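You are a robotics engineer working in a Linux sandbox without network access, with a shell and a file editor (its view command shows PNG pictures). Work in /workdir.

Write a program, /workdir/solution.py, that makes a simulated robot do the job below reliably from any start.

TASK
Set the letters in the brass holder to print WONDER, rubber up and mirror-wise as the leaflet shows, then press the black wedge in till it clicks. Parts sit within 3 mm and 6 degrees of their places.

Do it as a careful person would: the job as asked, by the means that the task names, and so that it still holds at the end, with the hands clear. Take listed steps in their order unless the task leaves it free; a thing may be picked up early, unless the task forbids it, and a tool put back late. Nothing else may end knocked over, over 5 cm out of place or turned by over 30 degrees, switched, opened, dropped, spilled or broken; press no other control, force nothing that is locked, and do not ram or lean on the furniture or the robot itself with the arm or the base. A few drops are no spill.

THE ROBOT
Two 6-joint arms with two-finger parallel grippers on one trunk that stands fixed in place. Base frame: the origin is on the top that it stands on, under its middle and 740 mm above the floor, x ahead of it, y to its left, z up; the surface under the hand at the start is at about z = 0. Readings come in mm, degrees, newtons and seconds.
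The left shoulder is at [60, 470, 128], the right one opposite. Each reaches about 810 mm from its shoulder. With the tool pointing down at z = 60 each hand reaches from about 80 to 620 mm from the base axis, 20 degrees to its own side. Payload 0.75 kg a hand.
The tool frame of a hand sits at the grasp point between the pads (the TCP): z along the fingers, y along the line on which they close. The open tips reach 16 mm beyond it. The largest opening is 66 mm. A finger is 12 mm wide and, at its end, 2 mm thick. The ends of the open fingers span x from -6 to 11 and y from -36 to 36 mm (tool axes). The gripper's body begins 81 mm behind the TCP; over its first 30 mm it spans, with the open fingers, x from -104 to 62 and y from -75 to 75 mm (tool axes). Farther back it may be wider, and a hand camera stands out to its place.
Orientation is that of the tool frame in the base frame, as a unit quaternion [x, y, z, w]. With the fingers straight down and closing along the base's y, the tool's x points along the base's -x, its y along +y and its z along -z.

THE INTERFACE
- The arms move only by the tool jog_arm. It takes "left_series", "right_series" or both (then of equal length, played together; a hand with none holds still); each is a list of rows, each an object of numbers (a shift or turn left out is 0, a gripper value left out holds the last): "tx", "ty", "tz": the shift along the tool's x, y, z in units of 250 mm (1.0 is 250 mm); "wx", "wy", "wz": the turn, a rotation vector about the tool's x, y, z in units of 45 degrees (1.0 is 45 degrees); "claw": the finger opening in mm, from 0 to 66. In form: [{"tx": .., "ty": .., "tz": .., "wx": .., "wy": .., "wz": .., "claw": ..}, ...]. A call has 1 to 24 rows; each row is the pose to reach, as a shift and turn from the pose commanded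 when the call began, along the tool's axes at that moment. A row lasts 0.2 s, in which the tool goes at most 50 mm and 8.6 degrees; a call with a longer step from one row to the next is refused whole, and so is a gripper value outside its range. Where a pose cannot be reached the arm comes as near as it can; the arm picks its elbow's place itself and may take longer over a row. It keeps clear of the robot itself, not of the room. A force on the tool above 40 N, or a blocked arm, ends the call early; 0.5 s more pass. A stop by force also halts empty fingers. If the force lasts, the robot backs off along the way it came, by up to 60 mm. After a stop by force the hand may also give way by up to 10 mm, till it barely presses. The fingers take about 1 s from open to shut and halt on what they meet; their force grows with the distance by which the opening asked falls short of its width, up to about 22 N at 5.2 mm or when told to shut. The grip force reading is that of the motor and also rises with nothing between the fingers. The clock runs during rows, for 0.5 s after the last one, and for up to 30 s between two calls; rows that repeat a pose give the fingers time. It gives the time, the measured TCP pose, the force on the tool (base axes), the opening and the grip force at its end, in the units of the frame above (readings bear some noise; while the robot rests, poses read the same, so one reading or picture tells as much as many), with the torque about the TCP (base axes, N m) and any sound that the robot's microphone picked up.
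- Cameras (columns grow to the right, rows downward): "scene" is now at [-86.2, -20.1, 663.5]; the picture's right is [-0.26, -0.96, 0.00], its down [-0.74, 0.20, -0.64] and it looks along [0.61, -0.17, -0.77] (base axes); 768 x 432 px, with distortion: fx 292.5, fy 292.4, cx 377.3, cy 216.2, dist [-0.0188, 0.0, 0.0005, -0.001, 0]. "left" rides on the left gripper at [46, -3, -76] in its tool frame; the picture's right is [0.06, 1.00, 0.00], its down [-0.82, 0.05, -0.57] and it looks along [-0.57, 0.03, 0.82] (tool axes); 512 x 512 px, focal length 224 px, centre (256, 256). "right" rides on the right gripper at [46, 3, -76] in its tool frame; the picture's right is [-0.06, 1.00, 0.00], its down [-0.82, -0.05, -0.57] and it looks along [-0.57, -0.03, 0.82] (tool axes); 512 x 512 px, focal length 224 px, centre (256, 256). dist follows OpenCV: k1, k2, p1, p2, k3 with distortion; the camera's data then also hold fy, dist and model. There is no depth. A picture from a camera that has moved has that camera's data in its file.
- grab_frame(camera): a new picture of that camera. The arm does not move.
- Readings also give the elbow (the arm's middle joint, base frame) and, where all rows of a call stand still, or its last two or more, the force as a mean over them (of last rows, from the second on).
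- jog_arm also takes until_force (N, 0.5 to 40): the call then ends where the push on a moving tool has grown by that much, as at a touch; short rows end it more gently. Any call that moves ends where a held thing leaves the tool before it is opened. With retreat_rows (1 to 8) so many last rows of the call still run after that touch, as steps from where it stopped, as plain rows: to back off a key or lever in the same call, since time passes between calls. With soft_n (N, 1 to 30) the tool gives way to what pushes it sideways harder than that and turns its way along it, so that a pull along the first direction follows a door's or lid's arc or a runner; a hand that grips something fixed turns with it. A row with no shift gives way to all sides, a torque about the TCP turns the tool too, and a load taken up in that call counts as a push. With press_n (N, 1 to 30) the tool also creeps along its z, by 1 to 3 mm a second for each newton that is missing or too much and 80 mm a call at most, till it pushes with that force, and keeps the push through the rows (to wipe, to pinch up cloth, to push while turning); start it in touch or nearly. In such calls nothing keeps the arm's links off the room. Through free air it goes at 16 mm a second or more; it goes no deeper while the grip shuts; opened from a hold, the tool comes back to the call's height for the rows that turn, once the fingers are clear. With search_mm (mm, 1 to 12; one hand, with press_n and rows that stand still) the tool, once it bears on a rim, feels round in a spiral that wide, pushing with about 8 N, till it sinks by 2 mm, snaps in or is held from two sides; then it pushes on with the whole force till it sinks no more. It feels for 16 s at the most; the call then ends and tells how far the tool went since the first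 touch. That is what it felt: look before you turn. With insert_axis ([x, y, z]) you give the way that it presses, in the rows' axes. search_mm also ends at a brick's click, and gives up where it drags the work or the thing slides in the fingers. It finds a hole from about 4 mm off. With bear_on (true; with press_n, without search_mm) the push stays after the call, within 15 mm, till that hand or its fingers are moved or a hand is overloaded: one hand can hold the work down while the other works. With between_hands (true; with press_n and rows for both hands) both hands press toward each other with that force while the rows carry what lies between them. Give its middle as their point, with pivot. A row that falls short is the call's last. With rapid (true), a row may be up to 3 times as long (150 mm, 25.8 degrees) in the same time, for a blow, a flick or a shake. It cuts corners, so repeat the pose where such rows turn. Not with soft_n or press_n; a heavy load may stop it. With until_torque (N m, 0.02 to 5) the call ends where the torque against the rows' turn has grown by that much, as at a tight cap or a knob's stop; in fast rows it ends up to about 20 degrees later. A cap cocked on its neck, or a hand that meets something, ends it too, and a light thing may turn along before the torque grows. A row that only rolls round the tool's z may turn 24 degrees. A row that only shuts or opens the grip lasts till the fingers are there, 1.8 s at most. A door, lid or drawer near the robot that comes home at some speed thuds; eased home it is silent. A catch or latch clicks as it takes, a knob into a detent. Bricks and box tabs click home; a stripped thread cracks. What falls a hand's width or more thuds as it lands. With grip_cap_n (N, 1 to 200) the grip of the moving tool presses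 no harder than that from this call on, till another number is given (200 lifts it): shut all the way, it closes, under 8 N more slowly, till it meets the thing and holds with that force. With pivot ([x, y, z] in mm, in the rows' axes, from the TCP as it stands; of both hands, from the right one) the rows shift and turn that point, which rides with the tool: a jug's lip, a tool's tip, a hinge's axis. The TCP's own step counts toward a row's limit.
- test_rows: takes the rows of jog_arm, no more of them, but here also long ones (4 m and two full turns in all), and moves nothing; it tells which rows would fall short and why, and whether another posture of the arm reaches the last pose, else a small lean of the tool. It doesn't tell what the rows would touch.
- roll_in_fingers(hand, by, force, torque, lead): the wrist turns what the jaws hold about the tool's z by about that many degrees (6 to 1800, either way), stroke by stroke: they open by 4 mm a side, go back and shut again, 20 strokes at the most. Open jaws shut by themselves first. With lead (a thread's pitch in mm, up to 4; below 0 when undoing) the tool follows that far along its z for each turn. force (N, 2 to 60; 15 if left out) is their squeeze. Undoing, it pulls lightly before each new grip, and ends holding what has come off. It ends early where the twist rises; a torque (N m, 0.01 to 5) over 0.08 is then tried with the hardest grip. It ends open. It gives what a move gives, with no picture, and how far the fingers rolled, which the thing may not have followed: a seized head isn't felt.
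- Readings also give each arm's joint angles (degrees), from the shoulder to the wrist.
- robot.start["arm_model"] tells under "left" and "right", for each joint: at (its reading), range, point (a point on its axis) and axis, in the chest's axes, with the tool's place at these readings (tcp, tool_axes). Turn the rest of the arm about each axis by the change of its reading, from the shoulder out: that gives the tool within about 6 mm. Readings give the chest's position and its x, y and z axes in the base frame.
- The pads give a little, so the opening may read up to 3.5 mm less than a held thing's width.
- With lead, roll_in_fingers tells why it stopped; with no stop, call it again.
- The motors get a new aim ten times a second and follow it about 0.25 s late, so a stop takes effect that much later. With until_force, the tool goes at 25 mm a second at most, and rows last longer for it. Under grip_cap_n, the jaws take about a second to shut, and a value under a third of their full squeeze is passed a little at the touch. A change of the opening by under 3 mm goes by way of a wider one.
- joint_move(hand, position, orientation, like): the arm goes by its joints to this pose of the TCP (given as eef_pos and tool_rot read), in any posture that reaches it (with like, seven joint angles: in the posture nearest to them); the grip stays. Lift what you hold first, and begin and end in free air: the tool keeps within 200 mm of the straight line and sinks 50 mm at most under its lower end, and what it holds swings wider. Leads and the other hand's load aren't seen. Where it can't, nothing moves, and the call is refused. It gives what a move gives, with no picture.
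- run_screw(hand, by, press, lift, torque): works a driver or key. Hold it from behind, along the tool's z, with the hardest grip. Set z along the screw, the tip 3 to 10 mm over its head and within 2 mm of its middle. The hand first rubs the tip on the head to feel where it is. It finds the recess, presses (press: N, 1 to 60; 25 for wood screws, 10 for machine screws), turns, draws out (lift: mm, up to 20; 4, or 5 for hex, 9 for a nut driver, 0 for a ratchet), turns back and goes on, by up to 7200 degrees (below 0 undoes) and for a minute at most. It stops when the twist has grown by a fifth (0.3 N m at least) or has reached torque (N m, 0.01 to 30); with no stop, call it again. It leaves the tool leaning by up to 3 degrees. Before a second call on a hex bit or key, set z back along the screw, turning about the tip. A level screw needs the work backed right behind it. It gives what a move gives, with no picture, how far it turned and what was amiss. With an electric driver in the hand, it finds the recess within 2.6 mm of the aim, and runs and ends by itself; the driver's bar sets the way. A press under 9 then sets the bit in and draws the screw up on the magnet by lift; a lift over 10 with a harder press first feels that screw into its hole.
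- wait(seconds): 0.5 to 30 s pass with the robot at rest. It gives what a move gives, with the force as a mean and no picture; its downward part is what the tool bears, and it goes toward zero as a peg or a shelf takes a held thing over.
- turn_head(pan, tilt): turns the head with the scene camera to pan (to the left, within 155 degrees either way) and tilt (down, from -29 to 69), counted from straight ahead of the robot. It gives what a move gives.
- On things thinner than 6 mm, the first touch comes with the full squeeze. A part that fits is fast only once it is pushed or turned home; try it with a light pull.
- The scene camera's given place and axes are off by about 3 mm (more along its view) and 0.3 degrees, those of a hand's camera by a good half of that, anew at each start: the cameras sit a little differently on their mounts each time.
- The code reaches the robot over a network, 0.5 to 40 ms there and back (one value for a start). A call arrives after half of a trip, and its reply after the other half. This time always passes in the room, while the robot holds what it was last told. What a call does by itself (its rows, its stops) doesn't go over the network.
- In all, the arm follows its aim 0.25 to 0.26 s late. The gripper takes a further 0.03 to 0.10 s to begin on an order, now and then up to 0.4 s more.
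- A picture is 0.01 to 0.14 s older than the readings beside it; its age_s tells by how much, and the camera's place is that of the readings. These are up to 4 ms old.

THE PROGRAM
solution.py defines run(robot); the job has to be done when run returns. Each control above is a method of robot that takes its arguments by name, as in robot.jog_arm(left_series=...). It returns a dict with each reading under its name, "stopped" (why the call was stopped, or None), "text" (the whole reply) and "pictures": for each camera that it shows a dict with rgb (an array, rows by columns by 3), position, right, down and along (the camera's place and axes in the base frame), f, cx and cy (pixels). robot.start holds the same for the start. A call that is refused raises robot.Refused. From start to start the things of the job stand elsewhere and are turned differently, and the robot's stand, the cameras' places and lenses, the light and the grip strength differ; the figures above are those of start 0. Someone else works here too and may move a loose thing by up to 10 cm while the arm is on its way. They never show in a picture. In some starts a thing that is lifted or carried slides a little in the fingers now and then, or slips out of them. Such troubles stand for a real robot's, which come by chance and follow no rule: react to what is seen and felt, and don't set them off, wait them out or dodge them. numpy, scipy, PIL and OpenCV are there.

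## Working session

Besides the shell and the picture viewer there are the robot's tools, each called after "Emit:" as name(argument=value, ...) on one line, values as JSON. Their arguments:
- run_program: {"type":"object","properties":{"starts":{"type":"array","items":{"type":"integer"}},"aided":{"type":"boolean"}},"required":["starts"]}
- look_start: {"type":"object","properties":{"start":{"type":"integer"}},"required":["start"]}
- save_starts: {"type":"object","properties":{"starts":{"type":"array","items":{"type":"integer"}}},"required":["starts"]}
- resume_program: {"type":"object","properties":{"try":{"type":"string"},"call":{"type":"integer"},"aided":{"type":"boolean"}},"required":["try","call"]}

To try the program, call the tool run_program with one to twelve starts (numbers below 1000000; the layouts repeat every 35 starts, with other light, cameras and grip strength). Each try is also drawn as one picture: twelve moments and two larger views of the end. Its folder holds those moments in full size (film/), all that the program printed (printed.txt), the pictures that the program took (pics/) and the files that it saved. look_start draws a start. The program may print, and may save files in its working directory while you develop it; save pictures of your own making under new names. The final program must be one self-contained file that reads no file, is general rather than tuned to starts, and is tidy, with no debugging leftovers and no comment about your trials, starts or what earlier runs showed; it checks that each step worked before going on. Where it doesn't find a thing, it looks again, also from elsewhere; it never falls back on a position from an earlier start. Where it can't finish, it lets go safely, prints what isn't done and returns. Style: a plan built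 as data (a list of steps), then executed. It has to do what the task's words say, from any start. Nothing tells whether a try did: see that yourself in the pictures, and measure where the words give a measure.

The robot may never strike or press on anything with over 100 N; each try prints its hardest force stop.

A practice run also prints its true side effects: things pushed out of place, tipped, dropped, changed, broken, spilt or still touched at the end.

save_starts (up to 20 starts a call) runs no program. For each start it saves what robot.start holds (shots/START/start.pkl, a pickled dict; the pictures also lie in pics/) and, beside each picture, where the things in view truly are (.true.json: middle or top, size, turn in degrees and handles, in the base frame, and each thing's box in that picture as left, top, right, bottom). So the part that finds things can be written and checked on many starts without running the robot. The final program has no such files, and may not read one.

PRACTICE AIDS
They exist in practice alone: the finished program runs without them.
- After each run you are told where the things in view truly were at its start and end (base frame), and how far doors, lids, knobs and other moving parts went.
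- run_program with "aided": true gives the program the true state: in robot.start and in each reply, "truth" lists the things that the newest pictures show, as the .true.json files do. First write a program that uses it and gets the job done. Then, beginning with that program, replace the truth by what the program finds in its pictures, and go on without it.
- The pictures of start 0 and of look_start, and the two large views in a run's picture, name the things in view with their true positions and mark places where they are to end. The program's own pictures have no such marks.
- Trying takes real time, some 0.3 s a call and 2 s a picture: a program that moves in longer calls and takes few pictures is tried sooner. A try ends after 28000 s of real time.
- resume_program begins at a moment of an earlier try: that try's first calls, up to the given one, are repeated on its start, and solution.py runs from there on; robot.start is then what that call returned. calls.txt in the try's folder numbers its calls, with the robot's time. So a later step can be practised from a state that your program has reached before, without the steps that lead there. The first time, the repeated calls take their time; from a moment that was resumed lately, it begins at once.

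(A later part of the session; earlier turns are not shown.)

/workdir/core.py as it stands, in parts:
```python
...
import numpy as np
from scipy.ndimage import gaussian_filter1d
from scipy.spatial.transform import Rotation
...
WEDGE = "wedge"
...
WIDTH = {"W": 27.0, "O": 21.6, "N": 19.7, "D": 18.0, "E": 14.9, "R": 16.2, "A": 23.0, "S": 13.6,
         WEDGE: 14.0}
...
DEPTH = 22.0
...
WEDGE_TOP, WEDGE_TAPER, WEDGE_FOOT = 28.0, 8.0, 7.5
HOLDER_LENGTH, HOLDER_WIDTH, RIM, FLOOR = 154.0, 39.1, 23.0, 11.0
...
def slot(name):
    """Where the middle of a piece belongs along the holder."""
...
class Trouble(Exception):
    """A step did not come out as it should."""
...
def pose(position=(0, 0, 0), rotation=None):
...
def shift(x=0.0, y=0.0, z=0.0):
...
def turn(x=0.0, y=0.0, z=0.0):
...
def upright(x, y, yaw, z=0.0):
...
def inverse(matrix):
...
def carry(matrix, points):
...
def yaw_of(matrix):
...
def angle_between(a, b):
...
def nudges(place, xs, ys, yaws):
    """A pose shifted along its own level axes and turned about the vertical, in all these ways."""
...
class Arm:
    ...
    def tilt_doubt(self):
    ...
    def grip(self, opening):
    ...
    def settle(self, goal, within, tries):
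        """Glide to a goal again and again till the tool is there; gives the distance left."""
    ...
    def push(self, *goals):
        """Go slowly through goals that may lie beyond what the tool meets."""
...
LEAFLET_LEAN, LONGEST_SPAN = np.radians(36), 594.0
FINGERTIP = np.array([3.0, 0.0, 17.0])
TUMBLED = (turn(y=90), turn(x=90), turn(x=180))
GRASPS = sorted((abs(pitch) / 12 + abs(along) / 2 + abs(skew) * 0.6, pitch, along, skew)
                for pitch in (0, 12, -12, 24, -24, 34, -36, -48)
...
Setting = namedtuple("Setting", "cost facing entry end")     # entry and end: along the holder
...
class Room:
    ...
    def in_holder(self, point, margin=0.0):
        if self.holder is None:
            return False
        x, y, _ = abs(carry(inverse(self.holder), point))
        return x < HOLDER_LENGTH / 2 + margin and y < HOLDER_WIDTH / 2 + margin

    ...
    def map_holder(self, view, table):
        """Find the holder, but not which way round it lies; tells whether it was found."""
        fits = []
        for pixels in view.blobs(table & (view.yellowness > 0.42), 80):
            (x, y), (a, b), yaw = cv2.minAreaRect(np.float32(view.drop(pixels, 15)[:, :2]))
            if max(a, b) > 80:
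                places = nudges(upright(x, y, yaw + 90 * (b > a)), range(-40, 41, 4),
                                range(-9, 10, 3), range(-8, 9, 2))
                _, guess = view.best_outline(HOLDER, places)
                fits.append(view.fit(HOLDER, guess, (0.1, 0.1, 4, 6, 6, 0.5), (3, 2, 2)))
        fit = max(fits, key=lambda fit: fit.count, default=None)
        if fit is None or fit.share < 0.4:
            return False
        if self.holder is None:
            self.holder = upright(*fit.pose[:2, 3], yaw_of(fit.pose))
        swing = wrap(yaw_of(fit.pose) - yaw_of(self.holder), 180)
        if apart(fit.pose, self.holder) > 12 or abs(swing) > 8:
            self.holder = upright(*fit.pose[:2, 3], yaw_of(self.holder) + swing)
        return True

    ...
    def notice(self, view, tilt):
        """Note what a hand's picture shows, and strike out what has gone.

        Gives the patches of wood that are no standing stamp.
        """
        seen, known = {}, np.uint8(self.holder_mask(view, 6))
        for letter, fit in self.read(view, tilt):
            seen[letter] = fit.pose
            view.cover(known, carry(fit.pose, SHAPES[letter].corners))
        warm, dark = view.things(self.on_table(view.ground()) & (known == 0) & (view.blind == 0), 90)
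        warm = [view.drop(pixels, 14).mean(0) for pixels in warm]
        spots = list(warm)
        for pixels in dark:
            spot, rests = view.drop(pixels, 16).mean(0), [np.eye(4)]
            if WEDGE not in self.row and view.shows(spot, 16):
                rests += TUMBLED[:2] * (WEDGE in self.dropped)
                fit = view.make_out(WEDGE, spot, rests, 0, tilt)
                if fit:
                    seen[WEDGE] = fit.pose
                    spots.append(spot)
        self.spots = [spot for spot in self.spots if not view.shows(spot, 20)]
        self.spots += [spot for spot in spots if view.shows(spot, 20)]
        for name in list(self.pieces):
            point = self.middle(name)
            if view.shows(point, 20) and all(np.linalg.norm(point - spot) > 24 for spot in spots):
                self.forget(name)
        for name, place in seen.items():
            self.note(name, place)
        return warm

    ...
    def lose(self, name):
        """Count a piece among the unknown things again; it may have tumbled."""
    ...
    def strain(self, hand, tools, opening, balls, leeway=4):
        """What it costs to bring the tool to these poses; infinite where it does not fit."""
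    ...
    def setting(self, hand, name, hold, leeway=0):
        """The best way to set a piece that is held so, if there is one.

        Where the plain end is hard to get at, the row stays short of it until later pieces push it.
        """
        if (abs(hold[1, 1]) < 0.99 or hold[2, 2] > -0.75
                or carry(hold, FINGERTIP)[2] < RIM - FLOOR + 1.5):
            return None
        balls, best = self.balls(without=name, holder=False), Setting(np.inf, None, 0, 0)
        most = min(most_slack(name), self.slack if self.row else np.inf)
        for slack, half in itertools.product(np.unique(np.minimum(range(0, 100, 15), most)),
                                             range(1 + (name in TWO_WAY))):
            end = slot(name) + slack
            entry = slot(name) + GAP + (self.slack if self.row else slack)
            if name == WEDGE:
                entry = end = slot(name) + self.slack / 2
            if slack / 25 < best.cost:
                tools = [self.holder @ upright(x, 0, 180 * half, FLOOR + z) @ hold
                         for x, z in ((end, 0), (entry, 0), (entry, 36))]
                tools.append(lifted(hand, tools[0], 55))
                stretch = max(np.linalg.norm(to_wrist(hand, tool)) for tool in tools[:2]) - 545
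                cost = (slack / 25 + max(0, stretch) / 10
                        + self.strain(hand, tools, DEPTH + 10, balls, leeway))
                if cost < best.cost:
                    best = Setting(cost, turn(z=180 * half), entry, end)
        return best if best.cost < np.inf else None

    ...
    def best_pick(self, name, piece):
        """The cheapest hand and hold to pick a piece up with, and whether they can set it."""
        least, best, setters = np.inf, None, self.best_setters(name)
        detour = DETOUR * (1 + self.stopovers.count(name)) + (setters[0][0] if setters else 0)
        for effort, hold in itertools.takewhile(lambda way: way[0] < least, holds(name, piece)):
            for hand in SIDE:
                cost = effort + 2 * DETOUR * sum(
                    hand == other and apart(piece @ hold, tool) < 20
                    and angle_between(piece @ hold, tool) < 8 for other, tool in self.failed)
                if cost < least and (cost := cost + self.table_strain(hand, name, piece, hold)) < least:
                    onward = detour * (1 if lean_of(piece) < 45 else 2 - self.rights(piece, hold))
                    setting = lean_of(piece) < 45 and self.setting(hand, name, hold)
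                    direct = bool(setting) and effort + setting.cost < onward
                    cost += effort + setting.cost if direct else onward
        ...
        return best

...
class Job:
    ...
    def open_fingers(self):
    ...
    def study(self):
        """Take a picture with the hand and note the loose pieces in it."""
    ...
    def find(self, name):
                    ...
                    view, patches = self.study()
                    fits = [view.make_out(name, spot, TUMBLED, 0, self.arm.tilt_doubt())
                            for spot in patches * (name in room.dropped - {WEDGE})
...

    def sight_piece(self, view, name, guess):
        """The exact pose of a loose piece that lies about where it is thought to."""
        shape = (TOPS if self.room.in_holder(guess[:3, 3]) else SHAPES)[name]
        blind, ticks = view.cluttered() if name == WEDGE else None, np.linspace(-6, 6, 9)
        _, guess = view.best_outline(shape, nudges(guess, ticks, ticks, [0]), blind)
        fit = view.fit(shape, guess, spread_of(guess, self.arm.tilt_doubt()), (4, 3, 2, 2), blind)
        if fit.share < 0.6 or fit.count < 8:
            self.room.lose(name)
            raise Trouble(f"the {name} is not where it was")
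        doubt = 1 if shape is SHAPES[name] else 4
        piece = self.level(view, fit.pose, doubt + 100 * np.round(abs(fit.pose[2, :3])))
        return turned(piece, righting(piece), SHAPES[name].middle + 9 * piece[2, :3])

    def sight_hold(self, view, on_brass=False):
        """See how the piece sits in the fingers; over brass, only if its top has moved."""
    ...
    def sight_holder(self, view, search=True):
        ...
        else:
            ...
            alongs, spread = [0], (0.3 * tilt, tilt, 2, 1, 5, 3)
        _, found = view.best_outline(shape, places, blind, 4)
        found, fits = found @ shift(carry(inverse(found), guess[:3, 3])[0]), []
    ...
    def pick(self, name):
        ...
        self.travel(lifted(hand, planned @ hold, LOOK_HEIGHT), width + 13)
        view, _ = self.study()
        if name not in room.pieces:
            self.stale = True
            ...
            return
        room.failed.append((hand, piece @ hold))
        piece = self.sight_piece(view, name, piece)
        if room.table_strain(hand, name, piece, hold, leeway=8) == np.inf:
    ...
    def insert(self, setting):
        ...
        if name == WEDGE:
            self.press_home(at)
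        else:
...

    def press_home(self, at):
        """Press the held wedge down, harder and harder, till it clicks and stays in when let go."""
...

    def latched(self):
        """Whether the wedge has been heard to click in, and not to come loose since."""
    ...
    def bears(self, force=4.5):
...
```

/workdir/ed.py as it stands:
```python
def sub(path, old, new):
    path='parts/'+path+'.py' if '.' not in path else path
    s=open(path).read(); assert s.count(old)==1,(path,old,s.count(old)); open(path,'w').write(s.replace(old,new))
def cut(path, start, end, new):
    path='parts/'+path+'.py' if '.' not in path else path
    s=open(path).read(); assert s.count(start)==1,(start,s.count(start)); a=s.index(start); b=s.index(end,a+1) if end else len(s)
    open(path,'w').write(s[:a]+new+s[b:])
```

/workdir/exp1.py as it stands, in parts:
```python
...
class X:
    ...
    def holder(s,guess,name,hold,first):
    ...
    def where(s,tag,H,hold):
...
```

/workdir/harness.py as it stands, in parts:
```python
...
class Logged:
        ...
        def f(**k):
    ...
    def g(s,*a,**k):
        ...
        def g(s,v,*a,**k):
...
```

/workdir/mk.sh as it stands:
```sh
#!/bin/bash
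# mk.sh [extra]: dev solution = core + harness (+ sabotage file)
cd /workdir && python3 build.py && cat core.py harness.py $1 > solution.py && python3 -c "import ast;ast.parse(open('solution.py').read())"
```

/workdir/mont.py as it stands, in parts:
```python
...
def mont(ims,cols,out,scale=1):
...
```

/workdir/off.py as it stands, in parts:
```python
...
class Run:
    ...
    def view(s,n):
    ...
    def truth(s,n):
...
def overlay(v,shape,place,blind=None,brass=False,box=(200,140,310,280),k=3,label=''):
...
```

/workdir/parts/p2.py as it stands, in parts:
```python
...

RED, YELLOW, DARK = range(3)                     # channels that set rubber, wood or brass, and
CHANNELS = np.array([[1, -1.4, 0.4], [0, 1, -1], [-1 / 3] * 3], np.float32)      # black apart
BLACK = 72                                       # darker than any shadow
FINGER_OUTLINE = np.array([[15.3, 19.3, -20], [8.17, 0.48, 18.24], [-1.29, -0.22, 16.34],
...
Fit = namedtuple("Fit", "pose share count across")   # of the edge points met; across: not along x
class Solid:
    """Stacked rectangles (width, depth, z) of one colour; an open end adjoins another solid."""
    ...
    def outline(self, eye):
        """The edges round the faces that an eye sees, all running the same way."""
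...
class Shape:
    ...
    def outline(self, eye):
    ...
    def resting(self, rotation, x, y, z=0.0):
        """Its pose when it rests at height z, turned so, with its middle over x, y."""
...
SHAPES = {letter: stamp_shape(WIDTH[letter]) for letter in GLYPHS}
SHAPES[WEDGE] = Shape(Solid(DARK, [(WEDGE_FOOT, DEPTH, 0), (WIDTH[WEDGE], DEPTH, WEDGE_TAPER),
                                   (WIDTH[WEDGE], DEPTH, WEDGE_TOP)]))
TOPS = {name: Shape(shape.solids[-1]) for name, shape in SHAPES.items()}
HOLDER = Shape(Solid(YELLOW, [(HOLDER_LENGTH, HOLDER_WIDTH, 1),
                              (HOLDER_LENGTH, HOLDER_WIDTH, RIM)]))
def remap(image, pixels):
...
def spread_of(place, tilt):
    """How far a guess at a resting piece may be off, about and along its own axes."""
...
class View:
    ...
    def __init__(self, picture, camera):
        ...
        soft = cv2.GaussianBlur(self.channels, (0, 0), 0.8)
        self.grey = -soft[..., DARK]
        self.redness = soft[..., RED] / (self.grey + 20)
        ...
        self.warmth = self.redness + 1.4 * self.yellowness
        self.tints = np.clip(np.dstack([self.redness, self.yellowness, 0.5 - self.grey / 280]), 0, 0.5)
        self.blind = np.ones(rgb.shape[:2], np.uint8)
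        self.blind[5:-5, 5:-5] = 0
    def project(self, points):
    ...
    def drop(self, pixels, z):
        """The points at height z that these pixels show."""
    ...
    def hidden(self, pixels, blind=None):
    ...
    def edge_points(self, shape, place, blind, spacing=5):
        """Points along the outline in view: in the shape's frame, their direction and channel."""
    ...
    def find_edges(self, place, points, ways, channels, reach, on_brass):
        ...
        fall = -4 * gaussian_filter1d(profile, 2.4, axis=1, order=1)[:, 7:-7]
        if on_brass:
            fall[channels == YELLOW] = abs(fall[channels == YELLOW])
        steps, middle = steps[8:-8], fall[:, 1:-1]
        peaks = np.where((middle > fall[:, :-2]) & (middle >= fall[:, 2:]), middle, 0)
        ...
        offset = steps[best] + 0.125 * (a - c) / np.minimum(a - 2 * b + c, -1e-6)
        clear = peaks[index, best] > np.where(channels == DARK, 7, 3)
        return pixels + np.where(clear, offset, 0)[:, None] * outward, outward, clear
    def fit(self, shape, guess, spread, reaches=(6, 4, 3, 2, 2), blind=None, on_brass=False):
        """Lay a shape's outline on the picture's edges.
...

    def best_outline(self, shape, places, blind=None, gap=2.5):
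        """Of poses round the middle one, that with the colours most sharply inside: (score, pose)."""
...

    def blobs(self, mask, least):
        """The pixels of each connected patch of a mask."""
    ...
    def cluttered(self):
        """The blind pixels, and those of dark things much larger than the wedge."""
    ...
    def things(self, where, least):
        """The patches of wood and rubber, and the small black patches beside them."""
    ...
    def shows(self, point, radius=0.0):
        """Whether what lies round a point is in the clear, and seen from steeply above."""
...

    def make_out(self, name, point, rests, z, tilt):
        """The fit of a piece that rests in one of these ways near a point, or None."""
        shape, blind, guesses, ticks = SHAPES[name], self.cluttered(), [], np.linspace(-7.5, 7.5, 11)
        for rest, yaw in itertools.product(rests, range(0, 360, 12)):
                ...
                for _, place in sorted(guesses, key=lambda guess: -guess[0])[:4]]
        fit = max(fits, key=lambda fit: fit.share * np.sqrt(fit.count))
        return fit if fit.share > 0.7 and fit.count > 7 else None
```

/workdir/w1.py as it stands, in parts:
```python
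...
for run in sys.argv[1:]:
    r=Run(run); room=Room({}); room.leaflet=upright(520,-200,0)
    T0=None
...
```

```bash
cd /workdir && cat > q10.py <<'E'
from off import *
r=Run('22.18'); r.arms['right'].offsets=np.array([0.2,-0.4,-0.4,5.4,-0.5,-0.7]); ims=[]
for n in (283,342):
    v=r.view(n); warm,dark=v.things(v.blind==0,90)
    im=np.uint8(np.clip(v.rgb[...,::-1],0,255)).copy(); c=v.cluttered()>0; im[c]=im[c]*0.6+(60,0,0)
    for px in dark:
        im[px[:,1],px[:,0]]=np.random.randint(60,255,3); spot=v.drop(px,16).mean(0); f=v.make_out(WEDGE,spot,[np.eye(4)],0,0.7)
        print(n,len(px),spot,v.shows(spot,16),f and f[1:])
    ims.append(cv2.resize(im[:256,128:384],None,fx=2,fy=2)); ims.append(cv2.resize(cv2.applyColorMap(np.uint8(np.clip((v.grey[:256,128:384]-40)*3,0,255)),cv2.COLORMAP_JET),None,fx=2,fy=2))
mont(ims,4,'my/m1.png',.8)
E
python3 q10.py
```

```text
283 3916 [ 178.9 -435.6   16. ] True None
283 800 [ 226.3 -374.4   16. ] True None
283 94 [ 256.9 -334.9   16. ] True None
342 139 [ 166.1 -446.1   16. ] True None
342 557 [ 182.6 -435.3   16. ] True None
342 1324 [ 235.7 -355.6   16. ] True None
```

View /workdir/my/m1.png

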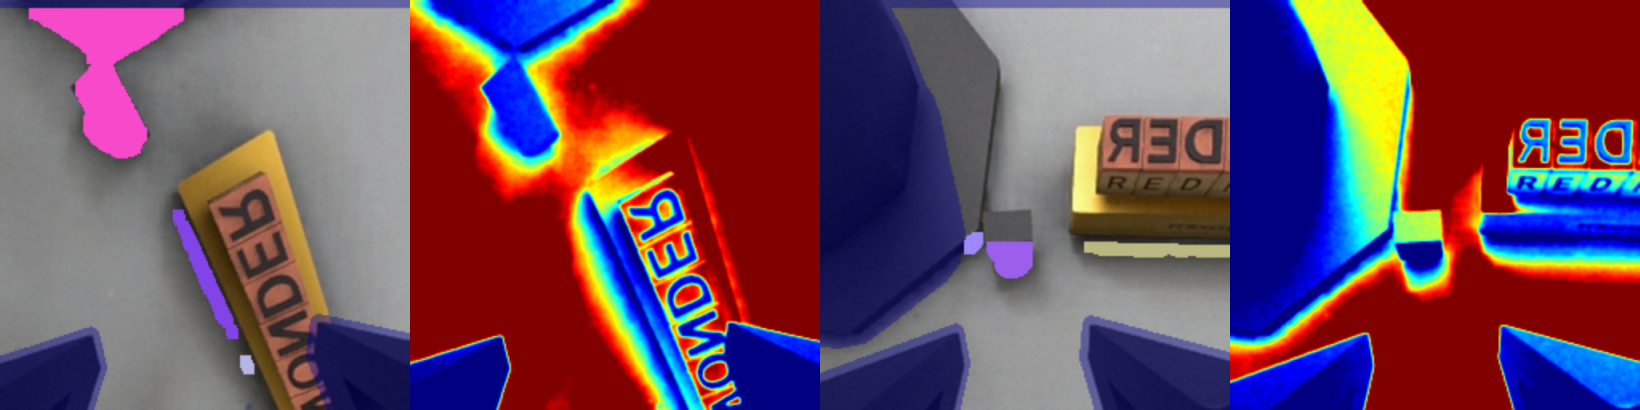

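```bash
cd /workdir && cat > q10.py <<'E'
from off import *
r=Run('22.18'); r.arms['right'].offsets=np.array([0.2,-0.4,-0.4,5.4,-0.5,-0.7]); ims=[]
for n,point in ((283,(178.9,-435.6)),(342,(182.6,-435.3))):
  for R in (7.5,13.5):
    v=r.view(n); shape,blind,guesses,ticks=SHAPES[WEDGE],v.cluttered(),[],np.arange(-R,R+.1,1.5)
    for yaw in range(0,180,12):
        place=shape.resting(turn(z=yaw),*point,0); guesses.append(v.best_outline(shape,nudges(place,ticks,ticks,[0]),blind,2))
    G=sorted(guesses,key=lambda g:-g[0])[:4]
    fits=[v.fit(shape,p,spread_of(p,.7),(4,3,2,2),blind) for _,p in G]
    for (s,p),f in zip(G,fits): print(n,R,'%.3f'%s,p[:2,3],'%.0f'%yaw_of(p),'->',f.pose[:3,3],'%.0f'%yaw_of(f.pose),'%.2f n%d'%f[1:3])
    f=max(fits,key=lambda f:f.share*np.sqrt(f.count))
    ims.append(overlay(v,shape,f.pose,blind,box=(150,10,290,190),k=3))
mont(ims,4,'my/m1.png',1)
E
python3 q10.py
```

```text
283 7.5 0.056 [ 188.2 -433.1] 144 -> [ 187.9 -432.9   -2.1] 148 0.52 n12
283 7.5 0.048 [ 183.2 -431.2] 60 -> [ 183.7 -431.1   -0. ] 59 0.35 n8
283 7.5 0.048 [ 187.8 -429.8] 168 -> [ 189.4 -430.4   -1.9] 148 0.74 n17
283 7.5 0.047 [ 186.4 -434.9] 132 -> [ 186.5 -435.    -2.1] 147 0.48 n11
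283 13.5 0.078 [ 189.9 -430.6] 144 -> [ 189.4 -430.4   -1.8] 147 0.74 n17
283 13.5 0.064 [ 190.8 -430.9] 132 -> [ 189.4 -430.4   -1.8] 147 0.74 n17
283 13.5 0.063 [ 189.4 -430.4] 156 -> [ 189.4 -430.4   -1.9] 148 0.74 n17
283 13.5 0.056 [ 192.1 -431.4] 120 -> [ 192.2 -431.9   -4.1] 123 0.22 n5
342 7.5 0.101 [ 186.7 -437.1] 156 -> [ 186.2 -438.3   -0.2] 148 0.44 n7
342 7.5 0.101 [ 186.2 -437.9] 144 -> [ 186.2 -438.3   -0.2] 147 0.44 n7
342 7.5 0.085 [ 179.1 -430.2] 48 -> [ 180.  -429.5   -0.2] 56 0.50 n7
342 7.5 0.082 [ 189.4 -438.5] 12 -> [ 190.7 -439.2    1.3] 20 0.36 n5
342 13.5 0.101 [ 186.7 -437.1] 156 -> [ 186.2 -438.3   -0.2] 148 0.44 n7
342 13.5 0.101 [ 186.2 -437.9] 144 -> [ 186.2 -438.3   -0.2] 147 0.44 n7
342 13.5 0.089 [ 189.6 -441.1] 60 -> [ 189.6 -440.4    0.2] 68 0.62 n8
342 13.5 0.085 [ 179.1 -430.2] 48 -> [ 180.  -429.5   -0.2] 56 0.50 n7
```

View /workdir/my/m1.png

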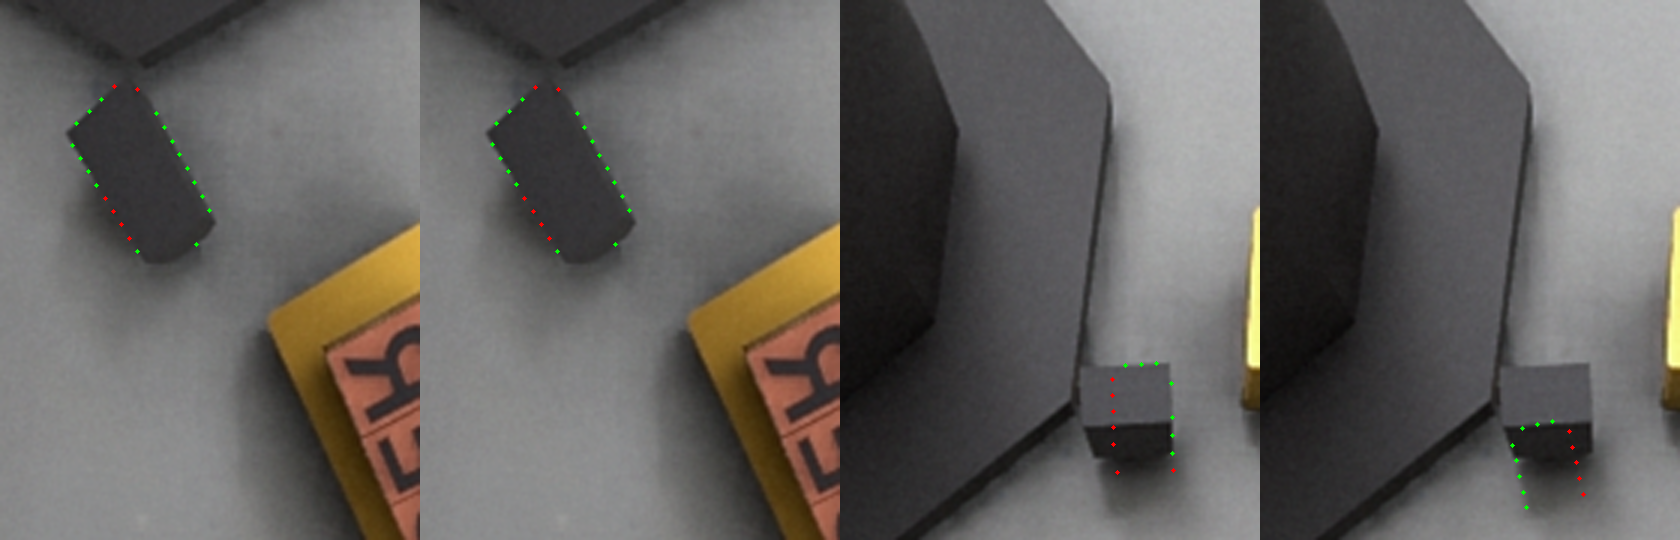

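```bash
cd /workdir && python3 w1.py 22.12 22.14 22.18 22.24 22.26 22.28 20.7 20.23 19.13 19.10 2>&1 | cut -c1-400 | tail -22; python3 - <<'E'
from ed import *
cut('p2','    def best_outline(self','    def blobs(self','''    def contrasts(self, shape, places, blind, gap):
        """For poses round the middle one, how sharply a shape's colours lie inside its outline."""
        guess = places[len(places) // 2]
        points, ways, channels = self.edge_points(shape, guess, np.zeros_like(self.blind), 7)
        if not len(points):
            return np.zeros(len(places))
        ends = np.einsum("nij,kpj->knpi", places[:, :3, :3], np.array([points, points + ways]))
        pixels, ahead = self.project(ends + places[:, None, :3, 3])
        outward = (ahead - pixels)[..., ::-1] * (-1, 1)
        outward *= gap / (np.linalg.norm(outward, axis=-1, keepdims=True) + 1e-9)
        seen = ~self.hidden(pixels, blind)
        step = remap(self.tints, pixels - outward) - remap(self.tints, pixels + outward)
        step = step[:, np.arange(len(points)), channels]
        return (step * seen).sum(1) / (seen.sum(1) + 0.15 * len(points))

    def best_outline(self, shape, places, blind=None, gap=2.5):
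        """Of poses round the middle one, that which suits the picture best."""
        distance = np.linalg.norm(places[:, :3, 3] - places[len(places) // 2, :3, 3], axis=1)
        return places[np.argmax((self.contrasts(shape, places, blind, gap) + 1e-6) * (400 - distance))]

''')
cut('p2','        shape, blind, guesses, ticks = ','        fit = max(fits, key=lambda fit: fit.share * np.sqrt','''        shape, blind, guesses = SHAPES[name], self.cluttered(), []
        ticks = np.linspace(-13.5, 13.5, 19)
        for rest in rests:
            for yaw in range(0, 180 if abs(rest[2, 2]) > 0.5 else 360, 12):
                places = nudges(shape.resting(turn(z=yaw) @ rest, *point[:2], z), ticks, ticks, [0])
                scores = self.contrasts(shape, places, blind, 2)
                peaks = scores == maximum_filter(scores.reshape(len(ticks), -1), 5).ravel()
                guesses += zip(scores[peaks], places[peaks])
        fits = [self.fit(shape, place, spread_of(place, tilt), (4, 3, 2, 2), blind)
                for _, place in sorted(guesses, key=lambda guess: -guess[0])[:10]]
''')
sub('p1','import gaussian_filter1d','import gaussian_filter1d, maximum_filter')
sub('p4','_, guess = view.best_outline','guess = view.best_outline')
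sub('p5','_, guess = view.best_outline','guess = view.best_outline')
sub('p5','_, found = view.best_outline','found = view.best_outline')
E
./mk.sh; python3 q9.py 2>&1 | cut -c1-200 | head -9;  time python3 w1.py 22.12 22.14 22.18 22.24 22.26 22.28 20.7 20.23 19.13 19.10 2>&1 | cut -c1-400 | tail -22
```

```text
22.18 144 false [ 198.5 -443.4] 31.20897140746733 2.636977749461721
22.18 221 false [ 197.7 -443.4] 30.751879266061263 3.4574780634830233
22.18 248 false [ 197.4 -444.7] 31.645623405329044 2.8954384495787053
22.18 276 false [ 197.1 -444.4] 31.1781041784641 3.186799175518445
22.18 342 missed 194.0
22.18 413 missed 193.0
22.18 610 missed 180.0
22.18 671 missed 194.0
22.18 678 missed 173.0
22.18 869 missed 181.0
22.18 889 missed 175.0
22.18 1070 missed 181.0
22.18 1126 missed 194.0
22.24 10 missed 168.0
22.24 125 false [ 304.7 -189.8] 19.976486788813453 9.673051531369083
22.24 174 missed 202.0
22.24 201 missed 206.0
20.7 223 missed 118.0
19.13 9 missed 246.0
19.13 46 missed 248.0
19.13 165 missed 241.0
...m.Fm........FFFFFF.m..m....mmm..m.m..m.mm.....F...m.m.........................m........m.mm..........
022_start18 283 (array([ 189.4, -430.4,    0. ]), np.float64(147.44904163765)) [179.0, -419.0, 14.0] -35.0 0.35
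022_start18 342 None [179.0, -419.0, 14.0] -35.0 0.35
022_start18 349 (array([ 188.8, -430.3,    0. ]), np.float64(147.64351447506337)) [179.0, -419.0, 14.0] -35.0 0.25
022_start18 492 (array([ 185.9, -429.7,    0. ]), np.float64(147.68494448474775)) [179.0, -419.0, 14.0] -35.0 0.37
022_start18 436 (array([ 172.1, -429.3,    0. ]), np.float64(147.49130632543807)) [179.0, -419.0, 14.0] -35.0 0.32
022_start14 196 (array([ 259.3, -128. ,    0. ]), np.float64(131.9331314620196)) [261.0, -131.0, 14.0] -47.0 0.17
022_start14 198 (array([ 259.2, -128.3,    0. ]), np.float64(132.52165814696232)) [261.0, -131.0, 14.0] -47.0 0.16
022_start14 232 (array([ 291.7, -116.1,    0. ]), np.float64(0.06993777978022117)) [294.0, -119.0, 14.0] 2.0 0.15
022_start14 234 (array([ 291.3, -116.2,    0. ]), np.float64(0.7583971238053309)) [294.0, -119.0, 14.0] 2.0 0.17
22.18 7 false [ 197.9 -446.2] 33.107250214320686 3.271853745308931
22.18 108 false [ 198.6 -443.9] 31.69529369627851 2.7675966674970596
22.18 144 false [ 198.5 -443.4] 31.20897140746733 2.636977749461721
22.18 221 false [ 197.7 -443.4] 30.751879266059724 3.4574780634952162
22.18 248 false [ 197.4 -444.7] 31.645623405329044 2.8954384495787053
22.18 276 false [ 197.2 -443.5] 30.53765290340042 3.0025258214060386
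22.18 342 missed 194.0
22.18 413 missed 193.0
22.18 610 missed 180.0
22.18 671 missed 194.0
22.18 678 missed 173.0
22.18 869 missed 181.0
22.18 1070 missed 181.0
22.18 1126 missed 194.0
22.24 10 missed 168.0
22.24 174 missed 202.0
22.24 201 missed 206.0
20.7 223 missed 118.0
19.13 9 missed 246.0
19.13 46 missed 248.0
19.13 165 missed 241.0
...m.Fm........FFFFFF.m..m....mmm..m....m.mm........m.m.........................m........m.mm..........
real	1m0.887s
user	0m56.554s
sys	0m2.247s
```

```bash
cd /workdir && cat > q10.py <<'E'
from off import *
ims=[]
for run,n,off in (('22.18',342,5.4),('22.18',610,5.4),('22.18',678,5.4),('22.24',174,4.2),('20.7',223,0),('19.13',46,0)):
    r=Run(run); r.arms['right'].offsets=np.array([0,0,0,off,0,0]); v=r.view(n); t=r.truth(n)['locking wedge']
    shape,blind,ticks=SHAPES[WEDGE],v.cluttered(),np.arange(-21,21.1,3)
    P=nudges(upright(*t['centre'][:2],t['yaw']),ticks,ticks,[0]); sc=v.contrasts(shape,P,blind,2)
    fits=[v.fit(shape,p,spread_of(p,.7),(4,3,2,2),blind) for p in P]
    f=max(fits,key=lambda f:f.share*np.sqrt(f.count))
    print(run,n,f.pose[:3,3],'%.0f %.2f n%d'%(yaw_of(f.pose),*f[1:3]),'score %.3f max %.3f'%(v.contrasts(shape,f.pose[None],blind,2)[0],sc.max()))
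    c=np.int32(v.project(carry(f.pose,shape.middle))); c=np.clip(c,45,460)
    ims.append(overlay(v,shape,f.pose,blind,box=(c[0]-45,c[1]-45,c[0]+45,c[1]+45),k=3))
mont(ims,6,'my/m1.png',1)
E
python3 q10.py
```

```text
22.18 342 [ 184.7 -433.6   -3.5] -34 0.53 n8 score 0.091 max 0.091
22.18 610 [ 190.5 -436.5    2.7] -33 0.54 n7 score 0.070 max 0.073
22.18 678 [ 186.5 -430.7    0.1] -33 0.75 n15 score 0.093 max 0.057
22.24 174 [ 312.5 -163.1   -2.1] -30 0.70 n7 score 0.127 max 0.113
20.7 223 [ 353.1 -135.9   -5.9] -174 1.00 n27 score 0.168 max 0.114
19.13 46 [214.6 -14.3  -5.8] -98 0.86 n6 score 0.202 max 0.190
```

View /workdir/my/m1.png

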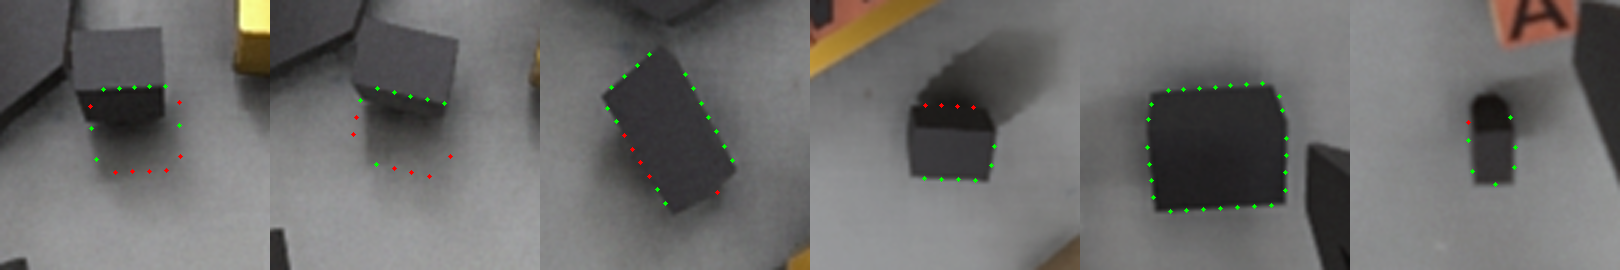

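```bash
cd /workdir && cat > q11.py <<'E'
from off import *
ims=[]
r=Run('22.18'); r.arms['right'].offsets=np.array([0,0,0,5.4,0,0]); v=r.view(342); shape=SHAPES[WEDGE]
c=v.drop(np.array([246,140]),28); print(c)
p=upright(*c[:2],-34)
for blind in (v.cluttered(),):
  for reaches in ((),(4,),(4,3,2,2)):
    f=v.fit(shape,p,spread_of(p,.7),reaches,blind) if reaches else Fit(p,0,0,0); print(f.pose[:3,3],f[1:],v.contrasts(shape,f.pose[None],blind,2))
    ims.append(overlay(v,shape,f.pose,blind,box=(215,115,275,175),k=7))
mont(ims,6,'my/m1.png',1)
E
python3 q11.py
```

```text
[ 172.2 -428.4   28. ]
[ 172.2 -428.4    0. ] (0, 0, 0) [0.]
[ 171.4 -429.2   -1.4] (np.float64(0.5714285714285714), np.int64(8), np.int64(8)) [0.]
[ 171.4 -429.2   -1.6] (np.float64(0.42857142857142855), np.int64(6), np.int64(6)) [0.]
```

View /workdir/my/m1.png

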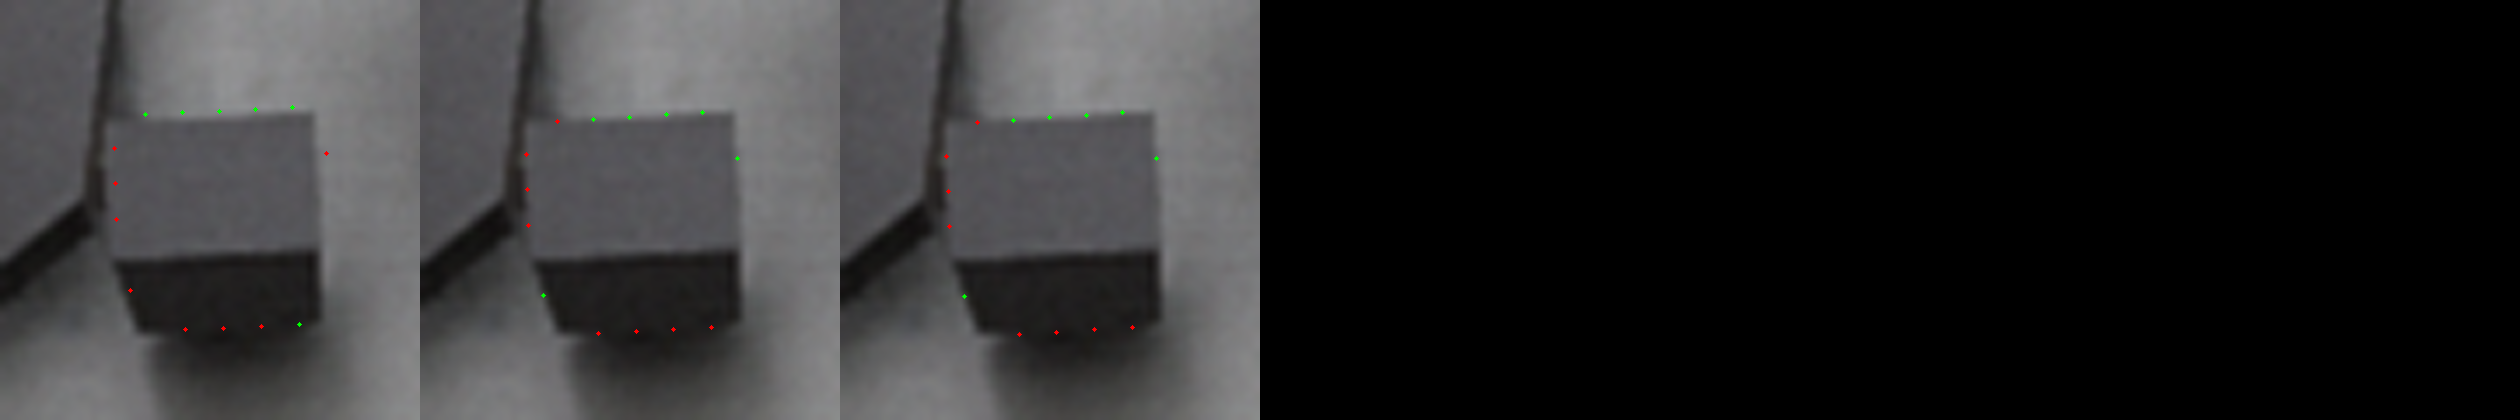

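```bash
cd /workdir && python3 - <<'E'
from ed import *
cut('p2','RED, YELLOW, DARK = range(3)','BLACK = 72','''RED, YELLOW, DARK, GREY = range(4)               # what sets a thing off; GREY: lighter or darker
CHANNELS = np.array([[1, -1.4, 0.4], [0, 1, -1], [-1 / 3] * 3, [1 / 3] * 3], np.float32)
''')
sub('p2','''SHAPES[WEDGE] = Shape(''','''TOPS = {letter: Shape(shape.solids[-1]) for letter, shape in SHAPES.items()}
TOPS[WEDGE] = Shape(Solid(GREY, [(WIDTH[WEDGE], DEPTH, WEDGE_TOP - z) for z in (0.1, 0)]))
SHAPES[WEDGE] = Shape(''')
sub('p2','''TOPS = {name: Shape(shape.solids[-1]) for name, shape in SHAPES.items()}
''','')
sub('p2','self.grey = -soft[..., DARK]','self.grey = soft[..., GREY]')
sub('p2','''        self.tints = np.clip(np.dstack([self.redness, self.yellowness, 0.5 - self.grey / 280]), 0, 0.5)
''','''        darkness = 0.5 - self.grey / 280
        self.tints = np.clip(np.dstack([self.redness, self.yellowness, darkness, darkness]), 0, 0.5)
''')
sub('p2','''        if on_brass:
            fall[channels == YELLOW] = abs(fall[channels == YELLOW])
''','''        either_way = (channels == GREY) | on_brass & (channels == YELLOW)
        fall[either_way] = abs(fall[either_way])
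''')
sub('p2','np.where(channels == DARK, 7, 3)','np.where(channels >= DARK, 7, 3)')
sub('p2','''        return (step * seen).sum(1) /''','''        step = np.where(channels == GREY, abs(step), step)
        return (step * seen).sum(1) /''')
cut('p2','    def make_out(self','        ticks = np.linspace(-13.5','''    def make_out(self, name, point, rests, tilt, shapes=SHAPES):
        """The fit of a piece that rests in one of these ways near a point, or None."""
        shape, blind, guesses = shapes[name], self.cluttered(), []
''')
sub('p2','''                places = nudges(shape.resting(turn(z=yaw) @ rest, *point[:2], z), ticks, ticks, [0])
''','''                place = SHAPES[name].resting(turn(z=yaw) @ rest, *point[:2])
                places = nudges(place, ticks, ticks, [0])
''')
sub('p2','return fit if fit.share > 0.7 and fit.count > 7 else None','return fit if fit.share > (0.7 if shapes is SHAPES else 0.8) and fit.count > 7 else None')
sub('p4','''                fit = view.make_out(WEDGE, spot, rests, 0, tilt)
''','''                fit = (view.make_out(WEDGE, spot, rests, tilt)
                       or view.make_out(WEDGE, spot, rests[:1], tilt, TOPS))
''')
sub('p5','view.make_out(name, spot, TUMBLED, 0, self','view.make_out(name, spot, TUMBLED, self')
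cut('p5','        shape = (TOPS if self.room.in_holder','        doubt = 1 if','''        blind, ticks = view.cluttered() if name == WEDGE else None, np.linspace(-6, 6, 9)
        spread = spread_of(guess, self.arm.tilt_doubt())
        for shape, least in [(SHAPES[name], 0.6), (TOPS[name], 0.75)][self.room.in_holder(guess[:3, 3]):]:
            place = view.best_outline(shape, nudges(guess, ticks, ticks, [0]), blind)
            fit = view.fit(shape, place, spread, (4, 3, 2, 2), blind)
            if fit.share > least and fit.count > 7:
                break
        else:
            self.room.lose(name)
            raise Trouble(f"the {name} is not where it was")
''')
sub('p4','''        return x < HOLDER_LENGTH / 2 + margin and y < HOLDER_WIDTH / 2 + margin''','''        return bool(x < HOLDER_LENGTH / 2 + margin and y < HOLDER_WIDTH / 2 + margin)''')
sub('p5','''        view, _ = self.study()
        if name not in room.pieces:''','''        room.failed.append((hand, planned @ hold))
        view, _ = self.study()
        if name not in room.pieces:''')
sub('p5','''        room.failed.append((hand, piece @ hold))
''','')
sub('p4','angle_between(piece @ hold, tool) < 8 for','angle_between(piece @ hold, tool) < 19 for')
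E
./mk.sh; python3 q9.py 2>&1 | cut -c1-200 | head -5; sed -i "s/r=Run(run); room=Room({})/r=Run(run); r.arms['right'].offsets[3]={'22.18':5.4,'22.24':4.2,'22.14':-2.8}.get(run,0); room=Room({})/" w1.py;  time python3 w1.py 22.12 22.14 22.18 22.24 22.26 22.28 20.7 20.23 19.13 19.10 2>&1 | cut -c1-400 | tail -22
```

```text
022_start18 283 (array([ 189.4, -430.4,    0. ]), np.float64(147.44904163765)) [179.0, -419.0, 14.0] -35.0 0.56
022_start18 342 (array([ 174.5, -430.6,    0. ]), np.float64(147.6529326738105)) [179.0, -419.0, 14.0] -35.0 0.66
022_start18 349 (array([ 188.8, -430.3,    0. ]), np.float64(147.64351447506337)) [179.0, -419.0, 14.0] -35.0 0.41
022_start18 492 (array([ 185.9, -429.7,    0. ]), np.float64(147.68494448474775)) [179.0, -419.0, 14.0] -35.0 0.61
022_start18 436 (array([ 172.1, -429.3,    0. ]), np.float64(147.49130632543807)) [179.0, -419.0, 14.0] -35.0 0.46
22.14 108 missed 264.0
22.18 427 missed 175.0
22.18 889 missed 176.0
22.24 10 missed 169.0
22.24 12 missed 172.0
20.7 223 missed 118.0
19.13 9 missed 246.0
19.13 46 missed 248.0
19.13 165 missed 241.0
.....m....................m...........m......mm....................................m........m.mm..........
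real	1m2.804s
user	1m1.981s
sys	0m1.150s
```

```bash
cd /workdir && python3 - <<'E'
from ed import *
cut('p5','        for shape, least in [(SHAPES[name], 0.6)','                break\n        else:','''        for shape in (SHAPES[name], TOPS[name])[self.room.in_holder(guess[:3, 3]):]:
            place = view.best_outline(shape, nudges(guess, ticks, ticks, [0]), blind)
            fit = view.fit(shape, place, spread, (4, 3, 2, 2), blind)
            if fit.share > 0.6 and fit.count > 7:
''')
sub('p4','''            if name == WEDGE:
                entry = end = slot(name) + self.slack / 2
            if slack / 25 < best.cost:
''','''            cost, facing = slack / 25, turn(z=180 * half)
            if name == WEDGE:                    # its fingers should pass beside the last letter
                entry = end = slot(name) + self.slack / 2
                cost += 2 * max(0, -5.5 - carry(facing @ hold, FINGER_EDGES)[:, 0].min())
            if cost < best.cost:
''')
sub('p4','''                tools = [self.holder @ upright(x, 0, 180 * half, FLOOR + z) @ hold
''','''                tools = [self.holder @ shift(x, 0, FLOOR + z) @ facing @ hold
''')
sub('p4','''                cost = (slack / 25 + max(0, stretch) / 10
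                        + self.strain(hand, tools, DEPTH + 10, balls, leeway))
                if cost < best.cost:
                    best = Setting(cost, turn(z=180 * half), entry, end)
''','''                cost += max(0, stretch) / 10 + self.strain(hand, tools, DEPTH + 10, balls, leeway)
                if cost < best.cost:
                    best = Setting(cost, facing, entry, end)
''')
sub('p4','''FINGERTIP = np.array([3.0, 0.0, 17.0])
''','''FINGERTIP = np.array([3.0, 0.0, 17.0])
FINGER_EDGES = np.array([[-6.2, 0.0, 4.0], [10.7, 0.0, 4.0]])       # level with the letters' tops
''')
cut('p5','    def press_home(self','    def latched(self','''    def press_home(self):
        """Press the held wedge down, harder and harder, till it clicks and stays in when let go."""
        arm = self.arm
        for _ in range(3):
            tool = arm.tool()
            for depth in np.arange(2, 18, 1.5):
                if not self.latched() and not self.bears(22):
                    arm.push(shift(z=-depth) @ tool)
            self.open_fingers()
            if self.latched():
                return
            arm.settle(shift(*2 * self.room.holder[:2, 0], 1) @ tool, 1, 3)     # away from the row
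            self.hold = self.hold @ inverse(tool) @ arm.tool()
            arm.grip(0)
        raise Trouble("the wedge does not click")

''')
sub('p5','self.press_home(at)','self.press_home()')
E
./mk.sh; python3 plan1.py 0 5 7 9 18 21 26 27 29 31 2>&1 | cut -c1-200
```

```text
0 R r24(0.0,0)|E r12(0.0,0)|D r-0(0.0,0)|N r-0(0.0,0)|O r-0(0.0,0)|W r-0(0.0,0)|w r-0(1.4,0) 0s
5 R r-0> l-0(0.5,0)|E l-0(0.5,0)|D r24(1.4,0)|N r-0> l-0(0.5,0)|O r12(1.9,0)|W r-12(0.3,0)|w r12(1.2,0) 1s
7 R r-0(3.4,0)|E r-0(4.5,0)|D r-0> l-0(0.5,0)|N l-0(0.5,0)|O l-24(0.5,0)|W l-0(0.5,0)|w r-0> l12(1.7,0) 1s
9 R r12(0.0,0)|E r12(0.0,0)|D r12(0.0,0)|N r-0(0.1,0)|O r-0(0.0,0)|W r-0(0.0,0)|w r12(1.2,0) 0s
18 R r-0(0.0,0)|E r-0(0.0,0)|D r-0(0.0,0)|N r-0(0.0,0)|O r-0(0.0,0)|W r-0(0.0,0)|w r24(0.0,0) 0s
21 R r12(0.5,0)|E r12(1.4,0)|D l-0> r24(0.0,0)|N r24(0.8,0)|O r34(0.0,0)|W r24(4.1,0)|w l12(3.5,0) 1s
26 R r-0(0.0,0)|E r-0(0.0,0)|D r-0(0.0,0)|N r-0(0.0,0)|O r-0(0.0,0)|W r-0(0.0,0)|w r-0(0.0,0) 0s
27 R r-0(0.0,0)|E r-0(0.0,0)|D r-0(0.0,0)|N r-0(0.0,0)|O r-0(0.0,0)|W r-0(0.0,0)|w r-12(0.0,0) 0s
29 R r24(5.1,88)|E r-36(2.5,60)|D l12(2.4,45)|N r34(1.3,15)|O r-36(0.3,2)|W r24(1.2,0)|w r24(0.0,0) 2s
31 R r-0(0.0,0)|E r-0(0.0,0)|D r-0(0.0,0)|N r-12(0.0,0)|O r-12(0.0,0)|W r12(1.0,0)|w r34(4.1,0) 0s
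```

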